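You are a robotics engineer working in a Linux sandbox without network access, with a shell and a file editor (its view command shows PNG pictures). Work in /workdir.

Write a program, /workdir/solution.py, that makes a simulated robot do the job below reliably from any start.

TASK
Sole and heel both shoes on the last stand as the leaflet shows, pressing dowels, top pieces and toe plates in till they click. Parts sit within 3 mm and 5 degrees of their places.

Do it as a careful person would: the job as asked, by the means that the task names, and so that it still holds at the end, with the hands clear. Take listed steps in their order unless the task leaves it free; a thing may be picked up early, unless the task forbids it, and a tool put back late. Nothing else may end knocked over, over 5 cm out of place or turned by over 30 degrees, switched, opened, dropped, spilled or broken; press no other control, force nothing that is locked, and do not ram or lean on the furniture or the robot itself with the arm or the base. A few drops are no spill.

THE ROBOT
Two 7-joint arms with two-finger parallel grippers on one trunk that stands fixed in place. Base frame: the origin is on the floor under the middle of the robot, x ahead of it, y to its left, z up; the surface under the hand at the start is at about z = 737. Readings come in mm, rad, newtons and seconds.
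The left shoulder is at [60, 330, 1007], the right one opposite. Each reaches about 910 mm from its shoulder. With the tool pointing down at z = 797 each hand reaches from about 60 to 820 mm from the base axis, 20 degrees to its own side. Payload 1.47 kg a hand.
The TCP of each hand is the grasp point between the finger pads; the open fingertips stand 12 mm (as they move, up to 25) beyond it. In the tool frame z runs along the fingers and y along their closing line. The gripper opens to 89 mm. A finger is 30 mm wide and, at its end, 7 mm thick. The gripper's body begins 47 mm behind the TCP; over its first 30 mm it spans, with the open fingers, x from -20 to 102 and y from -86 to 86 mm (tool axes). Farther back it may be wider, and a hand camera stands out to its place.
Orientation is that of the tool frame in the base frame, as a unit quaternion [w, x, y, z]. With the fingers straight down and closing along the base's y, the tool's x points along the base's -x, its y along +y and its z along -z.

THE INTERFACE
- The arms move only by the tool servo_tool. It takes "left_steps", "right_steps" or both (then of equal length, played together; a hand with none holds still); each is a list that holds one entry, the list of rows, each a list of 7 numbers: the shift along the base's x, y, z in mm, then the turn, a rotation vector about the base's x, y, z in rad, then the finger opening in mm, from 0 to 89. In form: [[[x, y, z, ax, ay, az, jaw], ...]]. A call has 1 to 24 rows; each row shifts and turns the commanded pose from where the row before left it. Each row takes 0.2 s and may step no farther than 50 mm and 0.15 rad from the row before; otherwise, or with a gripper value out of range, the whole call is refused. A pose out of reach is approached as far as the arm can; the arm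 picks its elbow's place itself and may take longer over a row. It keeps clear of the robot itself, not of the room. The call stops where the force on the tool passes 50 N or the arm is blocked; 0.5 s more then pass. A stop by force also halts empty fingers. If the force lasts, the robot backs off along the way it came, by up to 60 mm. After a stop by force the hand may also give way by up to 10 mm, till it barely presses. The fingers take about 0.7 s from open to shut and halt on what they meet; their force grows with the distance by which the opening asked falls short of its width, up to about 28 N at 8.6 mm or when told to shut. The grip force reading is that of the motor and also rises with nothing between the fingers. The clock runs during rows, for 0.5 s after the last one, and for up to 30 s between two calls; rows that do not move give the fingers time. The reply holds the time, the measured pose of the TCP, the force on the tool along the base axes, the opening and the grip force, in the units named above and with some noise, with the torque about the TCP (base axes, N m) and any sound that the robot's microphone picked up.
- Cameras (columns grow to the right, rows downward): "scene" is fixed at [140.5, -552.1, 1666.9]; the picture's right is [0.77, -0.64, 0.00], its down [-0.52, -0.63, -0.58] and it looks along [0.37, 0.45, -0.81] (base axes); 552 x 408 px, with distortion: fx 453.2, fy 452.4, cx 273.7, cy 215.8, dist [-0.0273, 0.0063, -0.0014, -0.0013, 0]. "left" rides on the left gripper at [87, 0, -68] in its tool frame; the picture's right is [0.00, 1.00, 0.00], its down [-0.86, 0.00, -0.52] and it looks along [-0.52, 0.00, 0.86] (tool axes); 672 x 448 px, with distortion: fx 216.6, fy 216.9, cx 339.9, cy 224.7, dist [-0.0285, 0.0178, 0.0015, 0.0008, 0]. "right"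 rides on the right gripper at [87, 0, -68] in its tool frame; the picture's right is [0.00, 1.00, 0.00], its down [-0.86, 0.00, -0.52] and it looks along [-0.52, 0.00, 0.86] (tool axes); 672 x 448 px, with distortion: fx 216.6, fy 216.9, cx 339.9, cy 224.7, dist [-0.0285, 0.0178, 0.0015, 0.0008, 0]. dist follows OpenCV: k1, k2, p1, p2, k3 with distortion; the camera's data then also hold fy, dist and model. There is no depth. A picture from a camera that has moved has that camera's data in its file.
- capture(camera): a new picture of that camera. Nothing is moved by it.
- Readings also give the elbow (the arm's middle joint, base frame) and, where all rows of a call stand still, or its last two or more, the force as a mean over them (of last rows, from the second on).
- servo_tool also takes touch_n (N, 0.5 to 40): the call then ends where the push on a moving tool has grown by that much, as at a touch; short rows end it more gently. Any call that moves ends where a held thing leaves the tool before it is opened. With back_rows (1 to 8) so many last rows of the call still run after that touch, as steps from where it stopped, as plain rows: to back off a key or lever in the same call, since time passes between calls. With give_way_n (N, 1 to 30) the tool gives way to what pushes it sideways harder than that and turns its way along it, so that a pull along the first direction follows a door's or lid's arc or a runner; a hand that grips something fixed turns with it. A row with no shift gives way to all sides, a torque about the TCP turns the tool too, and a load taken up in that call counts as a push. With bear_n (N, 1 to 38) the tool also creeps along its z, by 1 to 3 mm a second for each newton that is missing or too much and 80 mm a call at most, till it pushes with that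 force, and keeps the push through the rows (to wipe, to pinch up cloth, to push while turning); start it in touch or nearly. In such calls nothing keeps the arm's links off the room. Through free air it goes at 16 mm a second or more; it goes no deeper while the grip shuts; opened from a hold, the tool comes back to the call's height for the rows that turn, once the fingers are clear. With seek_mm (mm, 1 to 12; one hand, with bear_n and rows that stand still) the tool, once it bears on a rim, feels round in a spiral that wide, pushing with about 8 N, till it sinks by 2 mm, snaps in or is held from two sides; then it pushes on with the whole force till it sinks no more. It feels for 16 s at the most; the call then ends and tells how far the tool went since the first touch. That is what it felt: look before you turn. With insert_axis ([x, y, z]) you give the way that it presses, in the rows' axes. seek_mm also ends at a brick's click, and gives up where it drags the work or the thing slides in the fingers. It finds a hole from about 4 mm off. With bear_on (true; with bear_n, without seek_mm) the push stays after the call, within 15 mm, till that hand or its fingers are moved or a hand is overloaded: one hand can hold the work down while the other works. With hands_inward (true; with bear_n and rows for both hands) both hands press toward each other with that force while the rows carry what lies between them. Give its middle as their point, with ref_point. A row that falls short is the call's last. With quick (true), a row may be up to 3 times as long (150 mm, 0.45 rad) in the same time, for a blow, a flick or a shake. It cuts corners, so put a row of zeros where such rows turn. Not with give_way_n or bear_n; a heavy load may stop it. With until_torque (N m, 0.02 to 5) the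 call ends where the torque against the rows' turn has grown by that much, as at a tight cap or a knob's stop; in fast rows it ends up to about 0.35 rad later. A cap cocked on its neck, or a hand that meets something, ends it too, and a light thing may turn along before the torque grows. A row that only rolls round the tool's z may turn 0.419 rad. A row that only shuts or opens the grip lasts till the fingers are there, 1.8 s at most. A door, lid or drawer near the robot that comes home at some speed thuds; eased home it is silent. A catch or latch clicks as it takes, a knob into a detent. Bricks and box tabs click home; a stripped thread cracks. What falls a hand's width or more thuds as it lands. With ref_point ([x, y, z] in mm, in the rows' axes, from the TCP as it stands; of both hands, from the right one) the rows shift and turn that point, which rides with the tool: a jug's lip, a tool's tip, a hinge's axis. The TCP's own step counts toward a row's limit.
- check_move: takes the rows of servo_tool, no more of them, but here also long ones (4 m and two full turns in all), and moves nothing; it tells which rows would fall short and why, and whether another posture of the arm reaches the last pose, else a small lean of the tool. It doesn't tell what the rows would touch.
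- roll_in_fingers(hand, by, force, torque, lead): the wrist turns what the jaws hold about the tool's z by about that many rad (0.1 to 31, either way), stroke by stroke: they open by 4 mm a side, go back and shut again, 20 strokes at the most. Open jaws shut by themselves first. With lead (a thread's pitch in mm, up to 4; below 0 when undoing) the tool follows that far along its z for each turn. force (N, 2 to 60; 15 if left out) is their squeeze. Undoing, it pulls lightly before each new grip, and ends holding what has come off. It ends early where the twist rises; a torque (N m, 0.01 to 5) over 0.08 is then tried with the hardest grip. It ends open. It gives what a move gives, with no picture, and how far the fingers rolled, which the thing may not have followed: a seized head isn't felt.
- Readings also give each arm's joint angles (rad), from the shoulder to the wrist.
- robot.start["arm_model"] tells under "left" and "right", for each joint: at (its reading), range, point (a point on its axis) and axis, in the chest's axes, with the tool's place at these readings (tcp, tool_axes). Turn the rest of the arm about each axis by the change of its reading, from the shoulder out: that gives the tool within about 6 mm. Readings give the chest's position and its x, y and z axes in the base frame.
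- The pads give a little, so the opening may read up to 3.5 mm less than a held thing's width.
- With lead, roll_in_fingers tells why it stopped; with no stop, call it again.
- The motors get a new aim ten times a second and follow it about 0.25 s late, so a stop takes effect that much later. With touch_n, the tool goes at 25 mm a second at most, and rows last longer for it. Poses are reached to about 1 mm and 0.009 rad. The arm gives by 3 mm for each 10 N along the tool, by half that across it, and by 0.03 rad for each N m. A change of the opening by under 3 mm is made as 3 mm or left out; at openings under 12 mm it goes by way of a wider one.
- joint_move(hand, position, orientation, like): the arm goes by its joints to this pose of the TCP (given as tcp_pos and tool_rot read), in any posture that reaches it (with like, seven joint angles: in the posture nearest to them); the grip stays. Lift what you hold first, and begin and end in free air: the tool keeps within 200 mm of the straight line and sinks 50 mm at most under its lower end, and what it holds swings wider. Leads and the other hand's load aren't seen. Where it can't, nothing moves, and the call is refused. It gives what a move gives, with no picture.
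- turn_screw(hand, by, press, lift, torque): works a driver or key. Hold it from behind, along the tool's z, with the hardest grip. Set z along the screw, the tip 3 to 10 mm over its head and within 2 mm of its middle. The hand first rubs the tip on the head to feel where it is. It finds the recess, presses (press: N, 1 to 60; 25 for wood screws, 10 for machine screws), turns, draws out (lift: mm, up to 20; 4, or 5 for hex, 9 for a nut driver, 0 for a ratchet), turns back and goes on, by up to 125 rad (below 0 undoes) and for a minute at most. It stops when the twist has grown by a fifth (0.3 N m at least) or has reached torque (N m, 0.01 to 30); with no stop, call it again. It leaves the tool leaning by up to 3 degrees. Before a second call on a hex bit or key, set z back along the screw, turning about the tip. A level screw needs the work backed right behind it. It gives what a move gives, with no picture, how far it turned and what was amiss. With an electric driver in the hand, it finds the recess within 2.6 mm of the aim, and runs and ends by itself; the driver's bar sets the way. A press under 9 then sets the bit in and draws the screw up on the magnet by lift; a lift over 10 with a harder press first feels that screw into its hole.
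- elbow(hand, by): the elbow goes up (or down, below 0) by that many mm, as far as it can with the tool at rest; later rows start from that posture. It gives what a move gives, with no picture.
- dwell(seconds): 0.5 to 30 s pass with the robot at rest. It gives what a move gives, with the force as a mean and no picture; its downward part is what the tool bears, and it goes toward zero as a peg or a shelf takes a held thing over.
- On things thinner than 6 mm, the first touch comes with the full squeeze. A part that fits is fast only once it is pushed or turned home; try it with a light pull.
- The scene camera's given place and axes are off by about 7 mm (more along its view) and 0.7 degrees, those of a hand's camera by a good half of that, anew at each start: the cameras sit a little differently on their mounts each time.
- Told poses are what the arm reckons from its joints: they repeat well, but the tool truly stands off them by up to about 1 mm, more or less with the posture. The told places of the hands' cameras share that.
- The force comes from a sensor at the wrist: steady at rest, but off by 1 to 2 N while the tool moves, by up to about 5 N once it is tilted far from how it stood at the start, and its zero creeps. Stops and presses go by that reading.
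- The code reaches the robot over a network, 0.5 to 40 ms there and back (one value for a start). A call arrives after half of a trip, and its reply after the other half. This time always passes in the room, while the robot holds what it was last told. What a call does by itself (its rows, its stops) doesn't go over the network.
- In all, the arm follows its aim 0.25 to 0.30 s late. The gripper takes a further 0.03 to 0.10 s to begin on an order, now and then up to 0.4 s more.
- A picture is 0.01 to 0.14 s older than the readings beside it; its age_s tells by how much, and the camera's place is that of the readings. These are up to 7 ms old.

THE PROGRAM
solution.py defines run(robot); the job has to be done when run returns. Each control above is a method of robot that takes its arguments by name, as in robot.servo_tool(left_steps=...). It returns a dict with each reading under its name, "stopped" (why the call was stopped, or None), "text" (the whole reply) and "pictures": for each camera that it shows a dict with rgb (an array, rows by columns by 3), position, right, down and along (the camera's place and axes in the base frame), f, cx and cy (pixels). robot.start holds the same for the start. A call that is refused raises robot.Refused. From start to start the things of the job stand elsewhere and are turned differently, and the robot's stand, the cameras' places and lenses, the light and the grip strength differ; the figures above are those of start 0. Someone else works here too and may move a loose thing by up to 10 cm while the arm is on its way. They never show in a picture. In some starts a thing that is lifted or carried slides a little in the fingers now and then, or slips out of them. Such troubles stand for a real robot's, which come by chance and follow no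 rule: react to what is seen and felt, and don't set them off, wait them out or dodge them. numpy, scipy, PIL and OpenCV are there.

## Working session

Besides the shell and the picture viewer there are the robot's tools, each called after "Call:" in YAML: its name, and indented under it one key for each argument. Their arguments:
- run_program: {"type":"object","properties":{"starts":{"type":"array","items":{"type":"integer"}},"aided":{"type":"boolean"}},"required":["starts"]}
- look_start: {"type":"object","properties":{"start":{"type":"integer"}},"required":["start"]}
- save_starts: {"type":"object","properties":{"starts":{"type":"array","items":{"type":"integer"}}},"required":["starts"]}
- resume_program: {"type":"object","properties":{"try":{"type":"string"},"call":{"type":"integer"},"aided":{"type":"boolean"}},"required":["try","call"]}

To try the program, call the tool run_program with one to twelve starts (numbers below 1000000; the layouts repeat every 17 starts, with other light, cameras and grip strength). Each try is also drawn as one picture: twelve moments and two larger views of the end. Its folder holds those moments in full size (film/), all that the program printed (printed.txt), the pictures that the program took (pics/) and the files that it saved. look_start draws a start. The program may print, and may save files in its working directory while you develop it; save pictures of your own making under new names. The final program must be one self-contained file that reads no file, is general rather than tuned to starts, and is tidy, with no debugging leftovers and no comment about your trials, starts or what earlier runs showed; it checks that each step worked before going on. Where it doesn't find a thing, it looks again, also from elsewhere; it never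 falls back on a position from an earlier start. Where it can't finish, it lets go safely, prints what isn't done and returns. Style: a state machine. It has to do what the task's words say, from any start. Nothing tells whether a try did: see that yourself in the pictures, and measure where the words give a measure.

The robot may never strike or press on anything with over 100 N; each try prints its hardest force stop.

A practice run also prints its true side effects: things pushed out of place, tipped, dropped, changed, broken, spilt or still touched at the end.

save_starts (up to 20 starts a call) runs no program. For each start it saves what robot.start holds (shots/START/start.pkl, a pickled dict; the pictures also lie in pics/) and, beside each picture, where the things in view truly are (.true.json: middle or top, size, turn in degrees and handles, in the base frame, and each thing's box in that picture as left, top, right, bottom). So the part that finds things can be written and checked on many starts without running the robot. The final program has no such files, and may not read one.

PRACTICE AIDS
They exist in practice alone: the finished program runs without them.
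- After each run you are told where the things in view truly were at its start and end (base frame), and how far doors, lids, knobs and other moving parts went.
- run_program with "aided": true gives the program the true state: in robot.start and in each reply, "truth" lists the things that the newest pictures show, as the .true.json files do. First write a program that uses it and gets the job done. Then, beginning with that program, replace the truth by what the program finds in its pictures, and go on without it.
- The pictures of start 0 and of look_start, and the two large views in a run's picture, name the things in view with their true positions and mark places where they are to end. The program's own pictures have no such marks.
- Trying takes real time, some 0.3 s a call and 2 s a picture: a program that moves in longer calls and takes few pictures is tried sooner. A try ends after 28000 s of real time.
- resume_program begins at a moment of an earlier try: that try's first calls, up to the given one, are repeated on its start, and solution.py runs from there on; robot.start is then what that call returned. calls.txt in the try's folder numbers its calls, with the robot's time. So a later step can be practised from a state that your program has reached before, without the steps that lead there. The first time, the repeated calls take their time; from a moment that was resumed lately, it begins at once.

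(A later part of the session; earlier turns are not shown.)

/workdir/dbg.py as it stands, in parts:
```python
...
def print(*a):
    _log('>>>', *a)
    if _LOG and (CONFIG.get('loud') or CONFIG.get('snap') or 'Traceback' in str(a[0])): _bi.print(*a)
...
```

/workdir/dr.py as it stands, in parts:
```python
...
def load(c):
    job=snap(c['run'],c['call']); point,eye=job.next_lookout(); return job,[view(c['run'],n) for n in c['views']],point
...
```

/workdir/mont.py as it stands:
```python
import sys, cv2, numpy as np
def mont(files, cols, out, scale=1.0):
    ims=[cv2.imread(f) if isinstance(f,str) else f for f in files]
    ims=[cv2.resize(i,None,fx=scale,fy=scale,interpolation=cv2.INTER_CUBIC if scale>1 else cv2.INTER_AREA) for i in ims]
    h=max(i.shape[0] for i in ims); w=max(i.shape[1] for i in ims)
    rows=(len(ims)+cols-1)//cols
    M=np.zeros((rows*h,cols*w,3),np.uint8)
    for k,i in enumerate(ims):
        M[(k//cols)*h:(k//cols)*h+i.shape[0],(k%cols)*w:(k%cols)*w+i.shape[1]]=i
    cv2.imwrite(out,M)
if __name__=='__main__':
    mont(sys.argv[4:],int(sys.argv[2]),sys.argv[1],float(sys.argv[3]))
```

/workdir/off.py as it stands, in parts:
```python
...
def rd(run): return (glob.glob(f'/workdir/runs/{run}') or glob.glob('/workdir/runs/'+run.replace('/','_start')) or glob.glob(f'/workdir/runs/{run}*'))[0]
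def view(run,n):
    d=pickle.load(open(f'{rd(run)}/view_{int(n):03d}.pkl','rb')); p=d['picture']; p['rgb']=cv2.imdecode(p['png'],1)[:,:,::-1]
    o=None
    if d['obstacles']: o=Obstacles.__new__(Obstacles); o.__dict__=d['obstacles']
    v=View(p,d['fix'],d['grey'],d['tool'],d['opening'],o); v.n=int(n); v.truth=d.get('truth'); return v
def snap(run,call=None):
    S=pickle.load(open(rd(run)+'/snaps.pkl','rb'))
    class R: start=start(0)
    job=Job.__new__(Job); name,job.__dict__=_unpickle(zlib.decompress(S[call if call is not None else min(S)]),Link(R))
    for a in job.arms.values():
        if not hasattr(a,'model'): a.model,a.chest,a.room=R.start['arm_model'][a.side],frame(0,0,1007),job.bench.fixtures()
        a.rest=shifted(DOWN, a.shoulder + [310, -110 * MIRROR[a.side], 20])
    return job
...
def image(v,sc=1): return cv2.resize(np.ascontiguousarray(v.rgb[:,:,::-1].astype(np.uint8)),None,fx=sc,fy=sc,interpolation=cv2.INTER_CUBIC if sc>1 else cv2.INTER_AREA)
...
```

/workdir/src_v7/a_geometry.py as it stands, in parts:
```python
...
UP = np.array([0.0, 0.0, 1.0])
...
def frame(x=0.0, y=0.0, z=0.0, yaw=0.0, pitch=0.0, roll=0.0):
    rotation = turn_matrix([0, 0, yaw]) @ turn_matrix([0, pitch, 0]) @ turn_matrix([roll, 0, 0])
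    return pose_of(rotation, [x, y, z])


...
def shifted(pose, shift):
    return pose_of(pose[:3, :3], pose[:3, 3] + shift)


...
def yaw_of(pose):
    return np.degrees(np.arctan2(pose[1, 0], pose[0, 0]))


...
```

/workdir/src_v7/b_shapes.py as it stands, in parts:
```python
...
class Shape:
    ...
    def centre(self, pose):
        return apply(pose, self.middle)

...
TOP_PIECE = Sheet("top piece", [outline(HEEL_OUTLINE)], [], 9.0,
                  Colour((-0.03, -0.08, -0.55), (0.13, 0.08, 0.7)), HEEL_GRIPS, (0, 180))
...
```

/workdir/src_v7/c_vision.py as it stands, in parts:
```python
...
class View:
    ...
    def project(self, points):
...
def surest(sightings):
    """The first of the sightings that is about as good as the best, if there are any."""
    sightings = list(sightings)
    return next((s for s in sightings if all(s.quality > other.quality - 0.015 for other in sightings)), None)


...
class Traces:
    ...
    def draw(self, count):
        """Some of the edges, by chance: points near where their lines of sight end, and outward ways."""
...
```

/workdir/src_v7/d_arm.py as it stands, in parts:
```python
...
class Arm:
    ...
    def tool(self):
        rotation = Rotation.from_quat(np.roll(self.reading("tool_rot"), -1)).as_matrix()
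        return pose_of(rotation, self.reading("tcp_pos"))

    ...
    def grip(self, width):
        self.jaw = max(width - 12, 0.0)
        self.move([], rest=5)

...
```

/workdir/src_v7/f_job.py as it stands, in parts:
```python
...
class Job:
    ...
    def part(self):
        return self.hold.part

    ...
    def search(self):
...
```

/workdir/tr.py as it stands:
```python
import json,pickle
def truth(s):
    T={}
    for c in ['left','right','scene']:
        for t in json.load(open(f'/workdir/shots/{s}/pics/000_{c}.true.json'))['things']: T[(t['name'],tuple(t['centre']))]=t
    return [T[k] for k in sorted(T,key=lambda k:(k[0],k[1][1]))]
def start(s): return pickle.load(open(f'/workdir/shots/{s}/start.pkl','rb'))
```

```bash
cd /workdir && cat > t63.py <<'E'
# top piece in the fingers: firm vs slid
from off import *
import re
ims=[]
for run in sys.argv[1:]:
    L=open(rd(run)+'/log.txt').read()
    for m in re.finditer(r'== align \[1[67]\].*call (\d+).*\n\s+view (\d+)((?:.*\n){8})',L):
        if 'slid' not in m[3]: continue
        job=snap(run,int(m[1])); v=view(run,m[2]); pose=v.tool@job.held if hasattr(v,'tool') else None
        F=[p for k,ns,p in pickle.load(open(rd(run)+'/fits.pkl','rb')) if v.n in ns and k=='TOP_PIECE']
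        c=v.project(TOP_PIECE.centre(F[0])); o=(c-[95,85]).astype(int); im=cv2.resize(image(v)[o[1]:o[1]+170,o[0]:o[0]+190],None,fx=3,fy=3,interpolation=cv2.INTER_CUBIC)
        im=(255*(im/255.)**0.6).astype(np.uint8)
        draw(im,v,TOP_PIECE,F[0],(0,255,0),3,o); draw(im,v,TOP_PIECE,F[2],(255,255,0),3,o); ims.append(im)
mont(ims,2,'/workdir/v/a.png')
E
python3 t63.py 039/19 039/29 039/40 039/45; sed -n 244,248p src/b_shapes.py; sed -n '/^def find_edges/,/^def fit_resting/p' src/c_vision.py
```

```text
PALE_LIFT = Sheet("pale lift", [outline(HEEL_OUTLINE)], HEEL_HOLES, 6.0,
                  Colour((0.36, 0.09, 0.6), (0.15, 0.1, 0.7)), HEEL_GRIPS)
TOP_PIECE = Sheet("top piece", [outline(HEEL_OUTLINE)], [], 9.0,
                  Colour((-0.03, -0.08, -0.55), (0.13, 0.08, 0.7)), HEEL_GRIPS, (0, 180))
DOWEL = Solid("dowel", [(circle(0, 0, r), z) for r, z in ((2.6, 20), (4, 18.5), (4, -18.5), (2.6, -20))],
def find_edges(view, shape, pose, reach):
    """Look along the contour's normals, reach pixels each way, for the edge of the shape.

    Gives the contour's points, where they were found, their normals, their weights (nought where
    no edge shows) and which of them are in sight.  Where a wall shows, the edge may be its foot.
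    """
    points, normal, wall = shape.contour(view, pose)
    at = view.project(apply(pose, points))
    steps = np.arange(-reach - 2, reach + wall.max() + 2.01, 0.5)
    lines = at[:, None] + steps[:, None] * normal[:, None]
    aside = normal[:, None, ::-1] * [0.8, -0.8]
    rgb = sum(sample(view.rgb, lines + k * aside, cv2.INTER_CUBIC) for k in (-1, 0, 1)) / 3
    inner = view.project(apply(pose, shape.inner))
    tones = sample(view.tone, inner)
    own = (likeness(tones, shape.colour) > 0.3) & (sample(view.clear, inner) > 0.9)
    colour = shape.colour
    if isinstance(shape, Sheet) and own.sum() > 8:
        colour = Colour(np.median(tones[own], 0), np.array(colour.spread) * [1, 1, 0.8])
    like = likeness(sample(view.tone, lines), colour)
    slope = norm(rgb[:, 4:] - rgb[:, :-4])
    before, peak, after = slope[:, 1:-3], slope[:, 2:-2], slope[:, 3:-1]
    score = like[:, :-8] * (1 - shape.colour.rarity * like[:, 8:]) * peak / (peak + 20)
    score *= (peak >= before) & (peak >= after) & (peak > 7)
    steps = steps[4:-4]
    off = np.minimum(abs(steps), abs(steps - wall[:, None])) / reach
    score *= off <= 1
    best = np.arange(len(at)), np.argmax(score * np.exp(-0.7 * off ** 2), 1)
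    bend = np.maximum(2 * peak[best] - before[best] - after[best], 1e-3)
    offset = steps[best[1]] + np.clip(0.25 * (after[best] - before[best]) / bend, -0.3, 0.3)
    found = at + offset[:, None] * normal
    in_sight = view.shows(apply(pose, points)) & (sample(view.clear, at + 2 * normal) > 0.9)
    weight = np.clip((score[best] - 0.04) / 0.12, 0, 1) * (sample(view.clear, found) > 0.9)
    weight *= in_sight * np.where(wall > 0.5, 0.4, 1.0)
    down_wall = np.where(wall < 2, 0.5 * (wall > 0), offset > wall / 2)
    return points + np.outer(down_wall, shape.wall(view, pose)), found, normal, weight, in_sight


def edge_slopes(view, points, normal):
    """How fast points move along their normals in the picture as they move in space."""
    at = view.project(points)
    moved = view.project(points + 0.1 * np.eye(3)[:, None])
    return at, 10 * ((moved - at) * normal).sum(2).T


def fit(shape, views, guess, slack, reach=3.0, axes=np.eye(3)):
    """Fit a shape's pose to the edges in the views, starting up to reach mm off.

    slack tells how far the pose may be from the guess: three shifts and three turns, along the
    columns of axes.  The last view is taken as exact; the others may each be a little off.
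    """
    size = 7 + 3 * (len(views) - 1)
    stiffness = 1 / np.r_[slack, 0.25, [0.4] * (size - 7)] ** 2
    state, pose, start = np.zeros(size), guess, shape.centre(guess)
    for share in (1.0, 0.7, 0.45, 0.25, 0.0, 0.0):
        rows, misses, weights, widths, sights = [], [], [], [], []
        for i, view in enumerate(reversed(views)):
            own = slice(4 + 3 * i, 7 + 3 * i)
            placed = shifted(pose, state[own]) if i else pose
            pixels = np.clip(np.round(share * reach * view.scale(start)), 2, 24)
            points, found, normal, weight, in_sight = find_edges(view, shape, placed, pixels)
            points = apply(placed, points)
            at, slopes = edge_slopes(view, points, normal)
            row = np.zeros((len(points), size))
            row[:, :3] = slopes @ axes
            row[:, 3:6] = np.radians(np.cross(points - shape.centre(placed), slopes)) @ axes
            row[:, 6] = 1
            if i:
                row[:, own] = slopes
            rows.append(row)
            misses.append(((found - at) * normal).sum(1) - state[6])
            weights.append(weight)
            widths.append(np.full(len(points), 0.3 * pixels))
            sights.append(in_sight)
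        rows, misses, weights, widths, sights = map(
            np.concatenate, (rows, misses, weights, widths, sights))
        step = np.zeros(size)
        for _ in range(4):
            trust = weights / (1 + ((misses - rows @ step) / widths) ** 2) / np.maximum(widths, 0.8) ** 2
            step = np.linalg.solve(rows.T @ (rows * trust[:, None]) + np.diag(stiffness),
                                   rows.T @ (trust * misses) - stiffness * state)
        state += step
        pose = shifted(turned(pose, axes @ step[3:6], shape.centre(pose)), axes @ step[:3])
    hits = np.minimum(weights / 0.3, 1) / (1 + ((misses - rows @ step) / 0.9) ** 4)
    return Sighting(pose, hits.sum() / (sights.sum() + 3), sights.mean())


def surest(sightings):
    """The first of the sightings that is about as good as the best, if there are any."""
    sightings = list(sightings)
    return next((s for s in sightings if all(s.quality > other.quality - 0.015 for other in sightings)), None)


def pin_shows(view, face):
    """Whether a toe plate's grey pin stands on the face that has this pose; None where one can't tell."""
    pin, brass = (sample(view.tone, view.project(apply(face, points)))[:, 0]
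                  for points in (grid((-1.5, 0, 1.5), (-1.5, 0, 1.5), (2,)), grid((-4, 0, 4), (-10, 10), (0,))))
    return pin.min() < 0.65 * np.median(brass) if np.median(brass) > 0.7 else None


def holes_show(view, face):
    """Whether a top piece's two dark holes lie in the face that has this pose."""
    middles = np.concatenate([grid(x + np.arange(-3, 4), np.arange(-3, 4), (0,)) for x in DOWEL_HOLES])
    rings = (middles[:, None] + radius * COMPASS @ np.eye(2, 3) for radius in (2, 7))
    inside, outside = (sample(view.tone, view.project(apply(face, ring)))[..., 2] for ring in rings)
    return (np.percentile(outside, 25, 1) - inside.mean(1)).reshape(2, -1).max(1).min() > 0.18


def way_up(shape, views, pose):
    """The pose, or the same turned over, by the marks that a part has on its underside."""
    face = pose if apply(inverse(pose), views[-1].pose[:3, 3])[2] > 0 else pose @ shape.overturn
    facing = [view for view in views if angle_between(apply(inverse(face), view.pose[:3, 3]), UP) < 60]
    if shape is TOP_PIECE and facing:
        return face @ shape.overturn if any(holes_show(view, face) for view in facing) else face
    pins = [pin_shows(view, face) for view in facing if shape is TOE_PLATE]
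    return face if False in pins else face @ shape.overturn if True in pins else pose


def fit_resting(shape, views, guess, reach):
```

View /workdir/v/a.png

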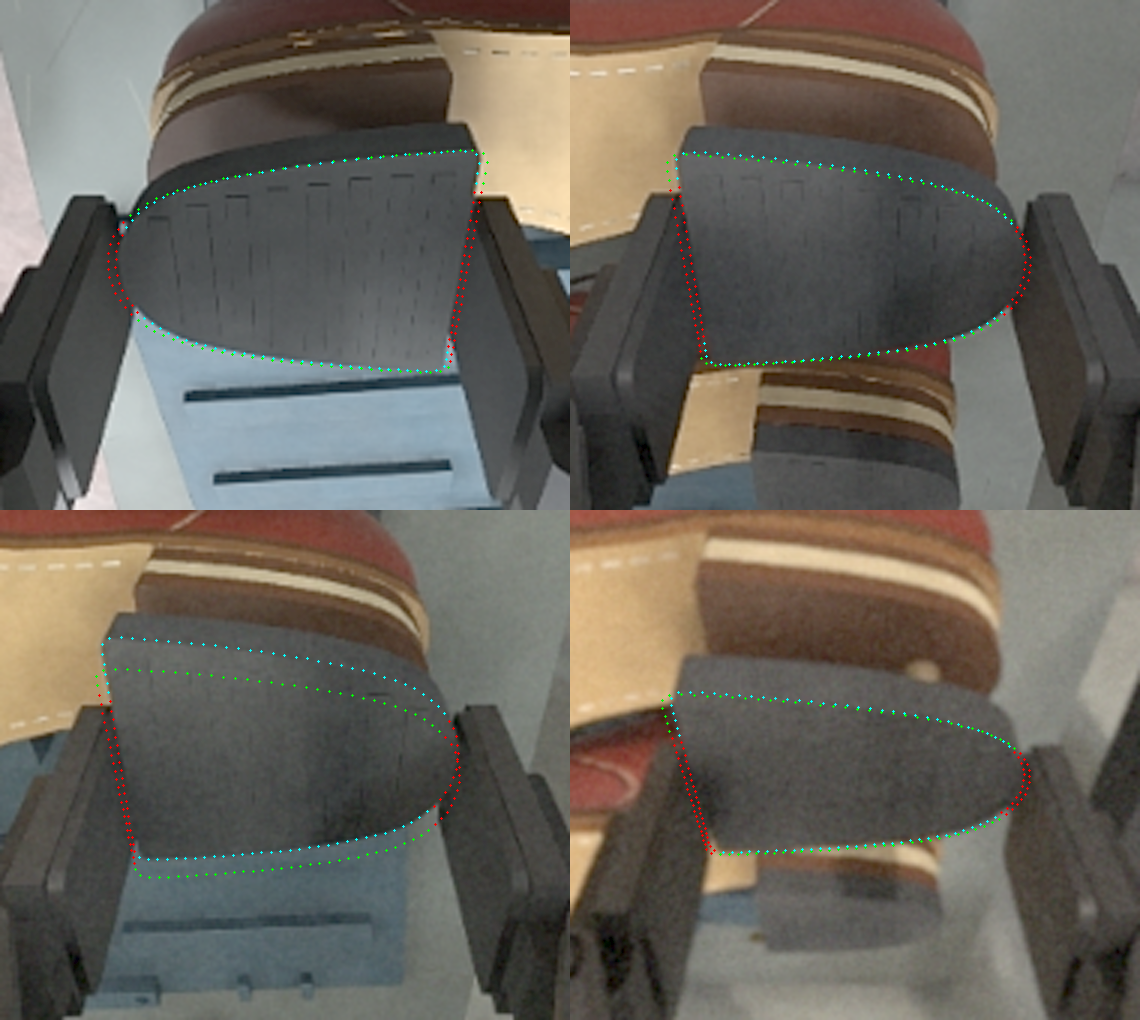

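```bash
cd /workdir && for d in runs/03[0-9]_*; do python3 - $d <<'E'
import sys,re
d=sys.argv[1]; L=open(d+'/log.txt').read()
for m in re.finditer(r'== align \[(\d+)\] (.*) call (\d+).*\n((?:(?!==).*\n)*)((?:(?!== (?:press|recover)).*\n)*)',L):
    if 'slid' in m[4]:
        q=re.findall(r' q(\S+) ',m[4])[:5]; s=re.search(r'slid (.*)',m[4])[1]; se=re.search(r'seen (.*)',m[5]); sh=re.search(r'short .* (\S+)\n',m[5])
        pl=re.findall(r'plan \w+ cost \S+ w(\S+) (\(.*?\))',L[:m.start()])[-1]; o=re.findall(r' o (\S+) g',L[:m.start()])[-1]
        print(re.sub(r'\s+',' ',f"{d[5:].replace('_start','/')} {m[2][:9]} w{pl[0][:4]} o{o} {pl[1][7:]} q{q[0]}/{max(q[1:])} {s} sh {sh and sh[1]} seen {se and se[1][:24]}"))
E
done
```

```text
034/17 shank lef w14.5 o14.5 0, 0, 0) q0.70/0.89 [ 0.1 -0.06 -1.12] [ 0.26 0.54 -0.49] sh 3.3 seen 0.95 [-1.22 -0.78 -0.98]
034/17 sole left w54.5 o52.1 0, 24, 0) q0.59/0.97 [ 0.67 -0.62 0.06] [-1.28 0.32 -0.09] sh 2.0 seen 0.95 [-0.2 -0.01 0.26]
034/17 toe plate w40.0 o39.9 0, -56, 0) q0.65/0.92 [ 0.95 0.03 -1.23] [-1.31 -2.96 0.96] sh 2.0 seen 0.93 [0.25 0.63 3.15] [-
034/18 shank rig w14.5 o14.4 0, 8, 0) q0.61/0.92 [ 0.06 -0.16 -0.77] [ 0.3 -1.77 -1.22] sh 2.9 seen 0.96 [ 0.09 -0.01 -0.27]
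034/18 sole righ w54.5 o54.9 0, 8, 0) q0.85/0.97 [-0.88 -0.45 -0.53] [ 0.52 -0.04 -0.32] sh 0.5 seen 0.97 [ 0.51 -0.17 0.09]
034/18 dark lift w64.0 o63.6 180, 0, 0) q0.18/0.41 [-0.09 -0.78 -0.22] [4.6 1.73 4.34] sh None seen None
034/18 dark lift w64.0 o63.6 180, 0, 0) q0.16/0.95 [ 0.19 0.12 -2.91] [ 0.25 -0.09 0.04] sh 0.5 seen 0.88 [-0.24 0.37 0.28]
034/18 pale lift w64.0 o64.0 180, 0, 0) q0.48/0.96 [ 0.24 1.31 -0.74] [-0.04 -0.03 0.04] sh 0.6 seen 0.94 [0.02 0.88 0.73] [-
034/22 cork fill w62.2 o61.6 180, 0, 0) q0.22/0.85 [ 0.22 5.37 -2.48] [ 2.85 0.86 -1.39] sh 4.3 seen 0.84 [-0.05 1.91 3.53]
034/22 sole left w54.5 o52.0 180, -32, 0) q0.74/0.86 [ 0.37 0.11 -0.7 ] [0.51 2.36 0.75] sh 2.9 seen 0.76 [-0.04 -0.11 0.11]
034/22 pale lift w64.0 o63.6 0, 0, 0) q0.14/0.94 [-0.41 0.14 -2.67] [ 0.31 -0.21 -0.7 ] sh 1.1 seen 0.93 [0.08 0.02 0.71] [ 
034/24 shank rig w14.5 o14.4 0, 8, 0) q0.62/0.88 [-1.16 -0.17 0.09] [ 0.24 0.14 -1.37] sh 3.8 seen 0.94 [-0.53 -0.14 -0.93]
034/24 cork fill w62.2 o61.9 0, 0, 0) q0.80/0.94 [ 0.1 0.04 -1.26] [-0.96 0.23 -0.28] sh 4.6 seen 0.85 [ 0.46 0.19 -0.8 ]
034/25 sole left w54.5 o55.1 0, 8, -7) q0.66/0.96 [ 0.85 -0.49 -1.48] [-1.03 -0.35 -0.29] sh 1.1 seen 0.95 [-0.15 0.68 0.27]
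034/27 cork fill w52.0 o51.6 0, -8, 0) q0.49/0.90 [ 0.55 -0.06 0.74] [ 0.17 -2.72 1.12] sh 4.0 seen 0.89 [ 0.96 -0.65 -0.04]
034/27 sole righ w54.5 o54.9 0, 8, 0) q0.71/0.96 [-0.27 -0.54 -0.47] [-0.62 0.33 -0.01] sh 0.3 seen 0.93 [0.01 0.14 0.08] [ 
034/27 top piece w64.0 o61.6 180, 0, 0) q0.77/0.90 [ 0.4 -2.45 -2.17] [-1.45 -0.59 0.5 ] sh 1.2 seen 0.84 [ 0.45 -0.18 1.42]
034/28 cork fill w62.2 o61.6 180, 0, 0) q0.16/0.89 [ 0.06 1.44 -1.79] [ 2.35 0.7 -0.51] sh 3.7 seen 0.86 [0.33 2.15 3.52] [ 
034/30 pale lift w64.0 o63.6 180, 0, 0) q0.50/0.94 [-0.05 0.51 -1.43] [-0.53 0.24 0.33] sh 0.5 seen 0.94 [0.07 0.3 0.48] [-
034/30 toe plate w20.9 o20.7 0, 0, 0) q0.27/0.89 [-0.15 -1.13 -0.69] [-0.72 -0.15 0.07] sh 2.4 seen 0.94 [-0.05 0.87 2.98]
034/31 shank rig w14.5 o15.0 0, 0, 0) q0.72/0.89 [-0.81 -0.01 -0.5 ] [ 0.42 0.96 -1.43] sh 3.5 seen 0.96 [-0.53 -0.36 -0.53]
034/31 shank lef w14.5 o14.3 0, 0, 0) q0.60/0.86 [-0.87 0.04 -0.13] [ 0.3 0.72 -0.97] sh 4.7 seen 0.96 [-1.28 0.11 -0.9 ]
034/31 cork fill w62.2 o61.9 180, 0, 0) q0.25/0.96 [ 0.19 0.09 -1.83] [0.52 0.04 0.09] sh 3.8 seen 0.93 [ 0.78 -0.44 0.98]
034/31 sole left w54.5 o54.7 0, 8, 0) q0.65/0.97 [-0.06 -0.57 -0.09] [-0.55 0.18 -0.09] sh 0.2 seen 0.96 [-0.15 -1.01 -0.06]
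034/31 pale lift w64.0 o63.6 0, 0, 0) q0.81/0.94 [-0.12 0.2 -1.62] [ 0.42 -0.03 0.23] sh 0.6 seen 0.92 [ 0.59 -0.3 0.66]
034/31 pale lift w64.0 o63.6 180, 0, 0) q0.17/0.97 [ 0.19 -0.02 -3.28] [ 0.25 -0.06 0.12] sh 0.4 seen 0.94 [-0.03 0.58 0.59]
034/31 top piece w64.0 o61.5 180, 0, 0) q0.76/0.93 [-0.21 -2.31 -1.45] [-1.34 0.04 0.64] sh -0.8 seen 0.95 [-0.46 0.3 1.01]
034/31 toe plate w40.0 o40.1 0, 0, 0) q0.79/0.94 [ 0.4 -0.03 -1.03] [-0.21 -0.85 -0.86] sh 12.7 seen None
036/1 shank rig w14.5 o14.5 0, 0, 0) q0.43/0.89 [-2.48 -0.12 -0.04] [ 0.03 1.39 -0.83] sh 4.2 seen 0.83 [-0.62 -0.23 -0.27]
036/1 shank lef w14.5 o14.5 180, -8, 0) q0.71/0.90 [-0.41 -0.01 -1.03] [-0.15 2.29 -0.15] sh 3.0 seen 0.91 [-1.04 -0.43 -1.28]
036/1 cork fill w62.2 o62.1 0, 0, 0) q0.74/0.92 [ 0.05 -0.52 -0.63] [-0.12 -0.02 0.52] sh 4.2 seen 0.96 [ 0.16 0.18 -0.76]
036/12 cork fill w62.2 o61.9 180, 0, 0) q0.77/0.92 [ 0.14 0.28 -0.84] [-0.03 -0.48 0.73] sh 4.7 seen 0.95 [ 0.9 -0. 0.87]
036/2 shank rig w14.5 o14.4 0, 0, 0) q0.71/0.89 [-1.11 -0.12 -0.89] [ 0.3 1.02 -1.04] sh 3.5 seen 0.95 [-1.48 0.08 -1.12]
036/2 cork fill w52.0 o51.1 0, 32, 0) q0.45/0.69 [-0.93 -0.25 -1.38] [-0.02 -2.53 -1.84] sh 2.1 seen 0.66 [ 2.99 -0.3 1.62]
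036/3 shank lef w14.5 o14.4 180, 0, 0) q0.38/0.85 [-2.77 -0.32 0.05] [ 0.04 1.19 -0.48] sh 4.0 seen 0.89 [-0.32 -0.41 -0.29]
037/16 shank rig w14.5 o14.5 0, 0, 0) q0.62/0.87 [-1.35 -0.01 -1.21] [ 0.17 1.22 -0.46] sh 2.9 seen 0.96 [-0.68 -0.13 -0.59]
038/0 shank rig w14.5 o14.4 0, 0, 0) q0.71/0.87 [-0.83 0.03 -0.39] [ 0.17 1.07 -0.84] sh 3.6 seen 0.95 [-1.33 -0.42 -1.16]
038/0 cork fill w62.2 o62.0 180, 0, 0) q0.57/0.95 [-0.07 -0.79 -2.14] [-0.75 0.15 0. ] sh 2.9 seen 0.74 [-0.27 1.29 1.04]
038/0 cork fill w62.2 o62.0 0, 0, 0) q0.44/0.92 [-0.27 -0.66 -0.88] [-0.78 1.1 0.66] sh 4.9 seen 0.93 [-0.1 -0.14 -0.94]
038/0 pale lift w64.0 o63.6 0, 0, 0) q0.81/0.95 [-0.33 -0.16 -0.88] [ 0.6 0.47 -0.18] sh 0.3 seen 0.9 [-0.25 -0.69 0.65] 
038/0 toe plate w40.0 o40.0 180, 40, 0) q0.52/0.95 [ 1.66 -0.13 -0.7 ] [ 1.03 2.33 -0.7 ] sh 1.5 seen 0.94 [0.43 0.4 1.93] [-
038/12 sole righ w77.8 o76.7 0, 0, 0) q0.26/0.94 [-1.13 -2.12 -0.35] [-0.76 -1.04 2.55] sh 0.8 seen 0.93 [ 0.09 -0.32 0.09]
038/12 dark lift w64.0 o63.6 0, 0, 0) q0.50/0.92 [-0.48 1.05 -2.73] [ 0.59 0.38 -0.12] sh 1.4 seen 0.88 [0.14 0.42 0.92] [ 
038/12 top piece w64.0 o61.3 180, 0, 0) q0.75/0.91 [ 0.05 -2.29 -3.56] [-1.72 0.12 0.17] sh 0.0 seen 0.81 [-0.79 1.8 2.44]
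038/12 toe plate w20.9 o21.3 180, 0, 0) q0.57/0.88 [ 0.19 1.46 -0.49] [-0.63 -0.34 -1.21] sh 6.9 seen 0.94 [ 0.03 -0.33 5.05]
038/12 toe plate w20.9 o20.7 0, 0, 0) q0.74/0.90 [-0.22 -0.53 -0.52] [ 0.48 -0.4 0.27] sh 14.4 seen None
038/12 toe plate w40.0 o40.0 0, 0, 0) q0.49/0.88 [-0.78 -0.1 -2.66] [0.09 0.91 1.19] sh 3.6 seen 0.91 [-0.09 -1.01 3.13]
038/14 shank lef w14.5 o14.5 180, 0, 0) q0.73/0.88 [-0.6 0. 0.09] [ 0.41 0.96 -1.38] sh 4.2 seen 0.96 [-0.63 0.03 -0.41]
038/14 cork fill w62.2 o61.9 0, 0, 0) q0.75/0.94 [-0.13 0.67 -2.21] [0.49 0.54 0.26] sh 3.1 seen 0.94 [-0.03 -0.44 -0.95]
038/14 sole left w53.0 o52.7 0, 0, 0) q0.63/0.94 [-0.07 -0.55 -0.05] [-0.53 0.28 -0.56] sh 0.9 seen 0.95 [ 0.05 0.16 -0.03]
038/14 pale lift w64.0 o63.6 180, -8, 0) q0.34/0.95 [ 0.24 0.99 -2.8 ] [-0.42 -0.06 -0.38] sh 0.2 seen 0.93 [0.13 0.42 0.85] [-
038/2 sole righ w54.5 o55.2 0, 8, 0) q0.70/0.87 [-0.12 0.46 0.07] [0.41 0.17 0.12] sh 5.8 seen 0.89 [-1.07 -0.37 4.66]
038/2 sole righ w53.0 o52.8 0, 0, 0) q0.45/0.90 [-0.06 -0.87 -0.02] [-1.61 0.04 -0.27] sh 6.5 seen 0.87 [-0.8 0.08 4.1 ]
038/2 sole righ w54.5 o54.8 180, -8, 0) q0.52/0.71 [ 0.23 0.76 -0.39] [ 1.35 -0.18 -0.09] sh 5.4 seen 0.88 [0.5 1.13 2.96] [0
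038/2 toe plate w40.0 o40.0 0, 0, 0) q0.34/0.89 [-7.24 -0.3 -1.62] [ 1.76 -29.52 3.21] sh 1} seen 0.2 [ 2.28 -0.84 0.4 ] 
038/3 shank rig w14.5 o14.4 180, 0, 0) q0.58/0.90 [-1.35 -0.21 -0.83] [-0.06 1.43 -0.31] sh 3.4 seen 0.94 [-0.54 -0.19 -0.66]
038/3 shank lef w14.5 o14.4 180, 8, 0) q0.32/0.76 [-1.33 -0.33 -1.12] [ 1.34 -12.72 1.45] sh 1.3 seen 0.86 [-0.18 -0.68 -0.77]
038/3 cork fill w62.2 o61.9 180, 48, 0) q0.19/0.44 [ 0.15 -1.26 -2.29] [ 4.62 -0.1 -0.52] sh None seen None
038/3 top piece w64.0 o61.6 180, 0, 0) q0.80/0.93 [ 0.37 -3.38 -3.43] [-2.35 -0.47 -0.85] sh -0.0 seen 0.82 [ 0.05 -0.8 0.75]
038/3 top piece w64.0 o61.6 0, 16, 0) q0.72/0.86 [-0.23 1.95 -1.9 ] [ 0.78 -0.3 -0.96] sh 0.7 seen 0.9 [-0.46 0.09 1.34] 
038/5 shank lef w14.5 o14.4 180, 0, 0) q0.42/0.84 [-1.75 0.05 0.02] [-0.13 1.15 -0.44] sh 4.8 seen 0.94 [-1.48 -0.48 -1.18]
038/5 cork fill w62.2 o62.0 180, 0, 0) q0.80/0.94 [ 0.05 -0.83 -2.1 ] [-0.41 -0.08 0.31] sh 2.5 seen 0.85 [-0.54 0.17 0.71]
038/7 cork fill w62.2 o61.6 180, -48, 0) q0.58/0.89 [ 0.18 1.16 -1.22] [ 1.23 -0.76 -0.1 ] sh 3.1 seen 0.85 [-0.4 -0.07 1.47]
038/9 shank lef w14.5 o14.3 180, 0, 0) q0.61/0.85 [-0.23 -0.15 -0.26] [ 0.48 0.52 -1.7 ] sh 3.7 seen 0.94 [-1.46 -0.41 -1.43]
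039/19 cork fill w62.2 o62.1 0, 0, 0) q0.57/0.94 [-0.09 0.5 -2.17] [ 0.44 -0.14 -0.11] sh 2.9 seen 0.91 [ 0.12 0.1 -0.99]
039/19 top piece w64.0 o62.1 180, 0, 0) q0.75/0.91 [ 0.25 -2.78 -3.74] [-1.49 -0.16 0.34] sh 0.4 seen 0.84 [ 1.02 -1.52 1.02]
039/20 shank rig w14.5 o14.4 0, 0, 0) q0.73/0.86 [-0.74 -0.18 -0.65] [ 0.18 1.51 -0.93] sh 3.6 seen 0.95 [-1.23 -0.34 -1.11]
039/20 shank lef w14.5 o14.4 0, 0, 0) q0.68/0.81 [-0.66 -0.06 -0.57] [ 0.27 -0.96 -0.51] sh 3.9 seen 0.92 [-1.19 -0.35 -1.04]
039/20 sole left w54.5 o54.7 0, 8, 0) q0.54/0.96 [ 0.04 -0.73 0.08] [-1.05 0.1 -0.01] sh 0.6 seen 0.92 [-0.24 -0.76 0.28]
039/20 pale lift w64.0 o64.0 0, 0, 0) q0.75/0.96 [-0.58 1.06 -0.96] [2.68 1.17 0.17] sh -0.1 seen 0.9 [ 0.64 -0.59 0.67] 
039/20 toe plate w20.9 o21.1 0, 0, 0) q0.37/0.84 [-0.01 -1.17 -0.27] [-1.57 0.07 -0.4 ] sh 3.0 seen 0.95 [-0.04 -0.27 3.56]
039/21 dark lift w64.0 o63.7 0, 0, 0) q0.80/0.94 [-0.03 0.56 -1.53] [1.26 0.46 0.25] sh -0.6 seen 0.85 [-0.35 0.03 -0.71]
039/26 cork fill w62.2 o62.0 180, 0, 0) q0.63/0.90 [ 0.11 0.73 -0.67] [ 0.95 0.26 -0.34] sh 4.6 seen 0.93 [-0.45 -0.3 0.78]
039/29 top piece w64.0 o61.6 0, 0, 0) q0.66/0.81 [ 0.07 2.52 -3.32] [ 2.1 -0.08 -0.22] sh 0.9 seen 0.7 [0.54 0.78 1.34] [-0
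039/32 shank rig w14.5 o14.7 0, 0, 0) q0.74/0.89 [-0.34 -0.05 -1.13] [0.24 1.43 0.18] sh 3.3 seen 0.96 [-0.95 -0.37 -1.76]
039/33 shank rig w14.5 o14.4 0, 0, 0) q0.69/0.85 [-1.46 0.03 -0.2 ] [ 0.05 0.21 -0.31] sh 5.1 seen 0.95 [-1.16 0.18 -1.29]
039/33 cork fill w62.2 o62.1 180, 0, 0) q0.47/0.92 [-0.02 -1.39 -1.19] [ 3.25 0.72 -1.53] sh 5.3 seen 0.84 [-0.57 -0.45 0.91]
039/33 sole righ w54.5 o52.8 0, 16, 0) q0.54/0.96 [0.3 0.7 0.36] [ 1.32 -0.01 -0.02] sh 1.8 seen 0.93 [ 0.25 -0.33 -0.03]
039/33 pale lift w64.0 o63.6 180, 0, 0) q0.28/0.96 [-0.27 0.01 -4.18] [-0.58 0.19 0.03] sh -0.2 seen 0.94 [0.12 0.27 0.32] [-
039/33 dark lift w64.0 o63.9 180, 0, 0) q0.82/0.96 [-0.3 0.05 -1.19] [-0.43 0.3 0.25] sh -0.3 seen 0.93 [ 0.46 -0.18 -0.63]
039/34 shank lef w14.5 o14.3 180, 0, 0) q0.67/0.89 [-0.54 -0.09 -0.61] [ 0.43 0.5 -1.74] sh 3.6 seen 0.96 [ 0.29 -0.25 0.91]
039/34 sole left w54.5 o52.1 0, 24, 0) q0.57/0.97 [ 1.26 -0.38 -0.91] [-0.48 2.25 0.77] sh 1.6 seen 0.93 [-0.4 -0.49 0.1 ]
039/35 shank rig w14.5 o14.4 0, 8, 0) q0.70/0.87 [ 1.01 -0. -0.72] [ 0.21 -2.76 0.87] sh 3.4 seen 0.93 [-0.7 -0.33 -1.08]
039/35 toe plate w20.9 o20.8 0, -56, 0) q0.44/0.86 [-0.1 -1.35 -0.57] [0.7 0.03 0.04] sh 2.8 seen 0.95 [0.06 0.64 2.57] [-
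039/40 cork fill w52.0 o51.6 0, -16, 0) q0.71/0.90 [-0.02 0.46 -0.98] [-0.33 0.14 0.77] sh 3.3 seen 0.92 [ 0.96 -0.56 0.43]
039/40 dark lift w64.0 o63.6 180, 0, 0) q0.81/0.94 [-0.55 -0.17 -0.18] [-0.26 -0.25 0.47] sh 0.6 seen 0.91 [-0.06 0.81 0.18]
039/40 dark lift w64.0 o63.6 180, -8, 0) q0.83/0.96 [-0.42 -0.3 -0.95] [-0.75 -0.03 -0.07] sh 0.4 seen 0.89 [-0.21 0.38 0.34]
039/40 top piece w64.0 o61.2 0, 0, 0) q0.24/0.89 [ 0.21 -2.59 -3.05] [ 2.88 0.58 -0.27] sh 0.0 seen 0.72 [-0.56 -1.12 2.53]
039/45 top piece w64.0 o61.7 0, 16, 0) q0.67/0.85 [-0.07 1.94 -2.05] [ 0.29 -0.29 -1.67] sh 1.3 seen 0.81 [0. 0.11 0.77] [-
039/45 toe plate w20.9 o20.8 0, 0, 0) q0.59/0.90 [-0.26 -0.57 -0.52] [-1.18 0.13 0.4 ] sh 2.4 seen 0.92 [-0.23 -0.12 2.49]
```

```bash
cd /workdir && cat src/a_geometry.py | sed -n 1,117p; cat > t64.py <<'E'
# in-hand fits: firm / sunk / slid, with squash
from off import *
import re
for run in sys.argv[2:]:
  for d in sorted(glob.glob(f'runs/{run}*')):
    run=d[5:]; L=open(d+'/log.txt').read()
    for m in re.finditer(r'== align \[\d+\] ('+sys.argv[1]+r').*call (\d+).*\n\s+view (\d+)',L):
        try: job=snap(run,int(m[2]))
        except Exception: continue
        if job.held is None: continue
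        D=pickle.load(open(f'{d}/view_{int(m[3]):03d}.pkl','rb')); v=view(run,m[3]); tool=D['tool']; shape=job.hold.part.shape; out=[]
        for k in (1,0.985,0.97,0.955):
            pose=tool@np.diag([1,k,1,1])@job.held; s=rawfit(shape,[v],pose,[0.15,0.05,0.15,0.2,0.2,0.6],1.5,tool[:3,:3]); out.append(round(s.quality,2))
        say(run,D['opening'],job.hold.grip.width,*out)
E
python3 t64.py "top piece" 034 039
```

```text
"""Sole and heel the two shoes on the last stand, step by step as the leaflet shows.

Each hand first calibrates its camera on the shoes and surveys its half of the bench.  A state
machine then takes every part through find, grasp, carry, insert, press and verify.  Parts are
found by fitting their outlines to colour edges in the hand cameras' pictures.
Lengths are in mm, angles in degrees, poses are 4 x 4 matrices in the base frame.
"""
import contextlib
import copy
import functools
import itertools
from collections import namedtuple

import cv2
import numpy as np
from scipy.interpolate import PchipInterpolator
from scipy.optimize import minimize
from scipy.spatial.transform import Rotation

# ---------------------------------------------------------------- poses

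UP = np.array([0.0, 0.0, 1.0])
inverse = np.linalg.inv


def norm(v):
    return np.sqrt(np.square(v).sum(-1))


def unit(v):
    return v / (norm(v)[..., None] + 1e-12)


def turn_matrix(vector):
    return cv2.Rodrigues(np.radians(np.asarray(vector, float)))[0]


def turn_vector(matrix):
    return np.degrees(Rotation.from_matrix(matrix[:3, :3]).as_rotvec())


def pose_of(rotation, position):
    pose = np.eye(4)
    pose[:3, :3], pose[:3, 3] = rotation, position
    return pose


def frame(x=0.0, y=0.0, z=0.0, yaw=0.0, pitch=0.0, roll=0.0):
    rotation = turn_matrix([0, 0, yaw]) @ turn_matrix([0, pitch, 0]) @ turn_matrix([roll, 0, 0])
    return pose_of(rotation, [x, y, z])


def apply(pose, points):
    return np.asarray(points, float) @ pose[:3, :3].T + pose[:3, 3]


def shifted(pose, shift):
    return pose_of(pose[:3, :3], pose[:3, 3] + shift)


def turned(pose, vector, about):
    rotation = turn_matrix(vector)
    return pose_of(rotation, about - rotation @ about) @ pose


def blend(a, b, share):
    rotation = turn_matrix(share * turn_vector(b @ inverse(a))) @ a[:3, :3]
    return pose_of(rotation, a[:3, 3] + share * (b[:3, 3] - a[:3, 3]))


def angle_between(a, b):
    return np.degrees(np.arccos(np.clip(unit(a) @ unit(b), -1, 1)))


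def swing(a, b):
    """The shortest turn that takes direction a to direction b."""
    return unit(np.cross(a, b)) * angle_between(a, b)


def yaw_of(pose):
    return np.degrees(np.arctan2(pose[1, 0], pose[0, 0]))


def tilt_of(pose):
    return angle_between(pose[:3, 2], UP)


def grid(*axes):
    return np.array(list(itertools.product(*axes)), float)


def box(pose, a, b):
    """The box between two corners, given in the axes of a pose: its own pose and half sizes."""
    a, b = np.array(a, float), np.array(b, float)
    return pose_of(pose[:3, :3], apply(pose, (a + b) / 2)), abs(b - a) / 2


class Obstacles:
    """Boxes that the hand keeps clear of and that the camera can't see through."""

    def __init__(self, boxes):
        poses, halves = map(np.array, zip(*boxes))
        self.turns, self.middles, self.halves = poses[:, :3, :3], poses[:, None, :3, 3], halves[:, None]

    def distance(self, points):
        out = abs((points - self.middles) @ self.turns) - self.halves
        return (norm(np.maximum(out, 0)) + np.minimum(out.max(-1), 0)).min(0)

    def free_share(self, eye, points):
        """What share of the way from the eye to each point is free; the boxes count as a little smaller."""
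        start = (eye - self.middles) @ self.turns
        way = (points - eye) @ self.turns + 1e-9
        middle, half = -start / way, np.maximum(self.halves - 2, 0.1) / abs(way)
        enters, leaves = (middle - half).max(-1), (middle + half).min(-1)
        return np.where((enters < leaves) & (leaves > 0), enters, 1).clip(0, 1).min(0)


034_start17 61.7 64.0 0.83 0.9 0.94 0.92
034_start17 61.7 64.0 0.83 0.83 0.88 0.9
034_start18 64.0 64.0 0.91 0.91 0.87 0.8
034_start18 64.0 64.0 0.93 0.9 0.9 0.8
034_start22 61.6 64.0 0.67 0.67 0.64 0.65
034_start22 61.6 64.0 0.84 0.85 0.89 0.89
034_start23 64.1 64.0 0.85 0.89 0.84 0.72
034_start23 64.1 64.0 0.92 0.91 0.84 0.78
034_start24 61.6 64.0 0.85 0.86 0.87 0.9
034_start24 61.6 64.0 0.82 0.89 0.9 0.91
034_start25 61.6 64.0 0.75 0.79 0.82 0.83
034_start25 61.9 64.0 0.85 0.89 0.9 0.88
034_start27 64.0 64.0 0.88 0.85 0.79 0.72
034_start27 61.6 64.0 0.77 0.84 0.89 0.92
034_start30 61.2 64.0 0.73 0.76 0.85 0.86
034_start30 61.2 64.0 0.82 0.89 0.93 0.94
034_start31 63.6 64.0 0.88 0.85 0.8 0.72
034_start31 61.5 64.0 0.76 0.82 0.91 0.9
039_start19 61.5 64.0 0.84 0.87 0.89 0.89
039_start19 62.1 64.0 0.75 0.81 0.88 0.89
039_start19 63.9 64.0 0.83 0.82 0.74 0.67
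039_start20 62.1 64.0 0.82 0.86 0.88 0.88
039_start20 64.0 64.0 0.89 0.89 0.86 0.78
039_start21 63.7 64.0 0.85 0.88 0.84 0.77
039_start21 64.0 64.0 0.92 0.9 0.82 0.77
039_start26 64.0 64.0 0.91 0.88 0.84 0.75
039_start26 64.0 64.0 0.87 0.9 0.85 0.79
039_start29 63.6 64.0 0.87 0.91 0.87 0.76
039_start29 61.6 64.0 0.66 0.72 0.75 0.79
039_start33 63.9 64.0 0.84 0.82 0.79 0.77
039_start33 61.2 64.0 0.85 0.87 0.9 0.91
039_start34 64.1 64.0 0.9 0.86 0.83 0.78
039_start34 61.6 64.0 0.83 0.89 0.92 0.92
039_start35 64.0 64.0 0.92 0.86 0.82 0.81
039_start35 61.4 64.0 0.84 0.9 0.93 0.93
039_start40 61.2 64.0 0.24 0.24 0.25 0.27
039_start40 64.0 64.0 0.81 0.77 0.75 0.7
039_start45 64.0 64.0 0.89 0.9 0.86 0.8
039_start45 61.7 64.0 0.67 0.73 0.75 0.73
```

```bash
cd /workdir && cat > t64.py <<'E'
# in-hand fits: firm / sunk / slid, with squash
from off import *
import re
np.set_printoptions(precision=1)
n=0
for run in sys.argv[2:]:
  for d in sorted(glob.glob(f'runs/{run}*')):
    run=d[5:]; L=open(d+'/log.txt').read()
    for m in re.finditer(r'== align \[\d+\] ('+sys.argv[1]+r').*call (\d+).*\n\s+view (\d+)',L):
        try: job=snap(run,int(m[2]))
        except Exception: continue
        if job.held is None: continue
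        D=pickle.load(open(f'{d}/view_{int(m[3]):03d}.pkl','rb')); v=view(run,m[3]); tool=D['tool']; shape=job.hold.part.shape; out=[]
        k=min(1,D['opening']/job.hold.grip.width) if shape is TOP_PIECE else 1
        pose=tool@np.diag([1,k,1,1])@job.held; axes=tool[:3,:3]
        level=frame(yaw=yaw_of(tool@frame(yaw=90)))[:3,:3]
        firm=rawfit(shape,[v],pose,[0.15,0.05,0.15,0.2,0.2,0.6],1.5,axes)
        if firm.quality>0.87: n+=1; continue
        sunk=surest(rawfit(shape,[v],shifted(pose,-z*UP),[0.1,0.15,1.5,1.0,0.2,0.6],3,level) for z in (1,3,5,7))
        slid=surest(rawfit(shape,[v],shifted(pose,axes@s),[4,0.3,1.5,1,6,3],7,axes) for s in ((0,0,0),(0,0,3),(-5,0,2),(5,0,2)))
        best=max(sunk.quality,slid.quality)
        if firm.quality>best-0.12: n+=1; continue
        f=lambda s:f'{s.quality:.2f} {shape.centre(s.pose)-shape.centre(pose)}'
        se=re.search(r'seen (.*?\])',L[m.end():m.end()+9000])
        say(re.sub(r'\s+',' ',f"{run[2:].replace('_start','/')} {shape.name[:5]} {firm.quality:.2f} | {f(sunk)} {'*' if sunk.quality>best-0.08 else ''}| {f(slid)} | {se and se[1][5:]}").replace('[ ','['))
say(n)
E
python3 t64.py "top piece|cork|dark|pale" 034 039
```

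```text
4/18 dark 0.18 | 0.94 [0.1 0. -3.6] *| 0.94 [0.1 -0. -3.7] | [-0.24 0.37 0.28]
4/18 dark 0.16 | 0.93 [0.1 0. -3. ] *| 0.95 [0.2 0.1 -2.9] | [-0.24 0.37 0.28]
4/18 pale 0.48 | 0.90 [0.1 0.1 -1.9] *| 0.96 [0.2 1.3 -0.7] | [0.02 0.88 0.73]
4/22 cork 0.22 | 0.72 [-0. 0.1 -9.1] | 0.85 [0.2 5.4 -2.5] | [-0.05 1.91 3.53]
4/22 pale 0.14 | 0.87 [-0.1 0. -2.6] *| 0.94 [-0.4 0.1 -2.7] | [0.08 0.02 0.71]
4/22 top p 0.62 | 0.68 [-0. 0. 0.4] | 0.78 [-0.1 1.7 -1.4] | [0.03 0.41 0.67]
4/24 cork 0.80 | 0.93 [0. 0. -1.3] *| 0.93 [0.1 -1.4 -1.8] | [0.46 0.19 -0.8 ]
4/25 cork 0.77 | 0.89 [0. 0. -1.4] *| 0.92 [-0. 1.1 -2.6] | [0.4 0.92 -1.2 ]
4/27 cork 0.49 | 0.58 [0.1 -0. -0.4] *| 0.63 [0.5 -0.1 0.7] | [0.96 -0.65 -0.04]
4/28 cork 0.16 | 0.85 [-0. 0.1 -3.6] *| 0.90 [-0.1 0.9 -2.5] | [0.33 2.15 3.52]
4/30 pale 0.50 | 0.95 [-0. 0. -1.9] *| 0.94 [-0.1 0.5 -1.4] | [0.07 0.3 0.48]
4/31 cork 0.25 | 0.95 [0. -0. -2.] *| 0.96 [0.2 0.1 -1.8] | [0.78 -0.44 0.98]
4/31 pale 0.81 | 0.95 [-0.1 0. -1.5] *| 0.94 [-0.1 0.2 -1.6] | [0.59 -0.3 0.66]
4/31 pale 0.17 | 0.96 [0.1 -0. -3.3] *| 0.97 [0.2 -0. -3.3] | [-0.03 0.58 0.59]
9/19 cork 0.57 | 0.94 [0. 0. -1.6] *| 0.94 [-0.1 0.5 -2.2] | [0.12 0.1 -0.99]
9/20 pale 0.75 | 0.86 [-0.1 -0. 0.1] | 0.96 [-0.6 1.1 -1. ] | 0.64 -0.59 0.67]
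9/21 dark 0.80 | 0.92 [-0. 0. -1.] *| 0.94 [-0. 0.6 -1.5] | [-0.35 0.03 -0.71]
9/26 cork 0.63 | 0.89 [-0. 0. -1.5] *| 0.90 [0.1 0.7 -0.7] | [-0.45 -0.3 0.78]
9/33 cork 0.47 | 0.91 [0. 0. -1.7] *| 0.92 [-0. -1.4 -1.2] | [-0.57 -0.45 0.91]
9/33 pale 0.28 | 0.95 [-0.1 0. -4.1] *| 0.96 [-0.3 0. -4.2] | [0.12 0.27 0.32]
9/33 dark 0.82 | 0.94 [-0.1 -0. -1.2] *| 0.96 [-0.3 0.1 -1.2] | [0.46 -0.18 -0.63]
9/40 cork 0.71 | 0.81 [-0. 0.2 -1.1] | 0.90 [-0. 0.5 -1. ] | [0.96 -0.56 0.43]
9/40 dark 0.81 | 0.84 [-0.1 -0. -0.1] | 0.94 [-0.5 -0.2 -0.2] | [-0.06 0.81 0.18]
9/40 dark 0.83 | 0.89 [-0.2 -0.1 -0.7] *| 0.96 [-0.4 -0.3 -0.9] | [-0.21 0.38 0.34]
9/40 top p 0.27 | 0.55 [-0. -0. -3.5] | 0.90 [0.4 -5. -0.2] | [-0.56 -1.12 2.53]
173
```

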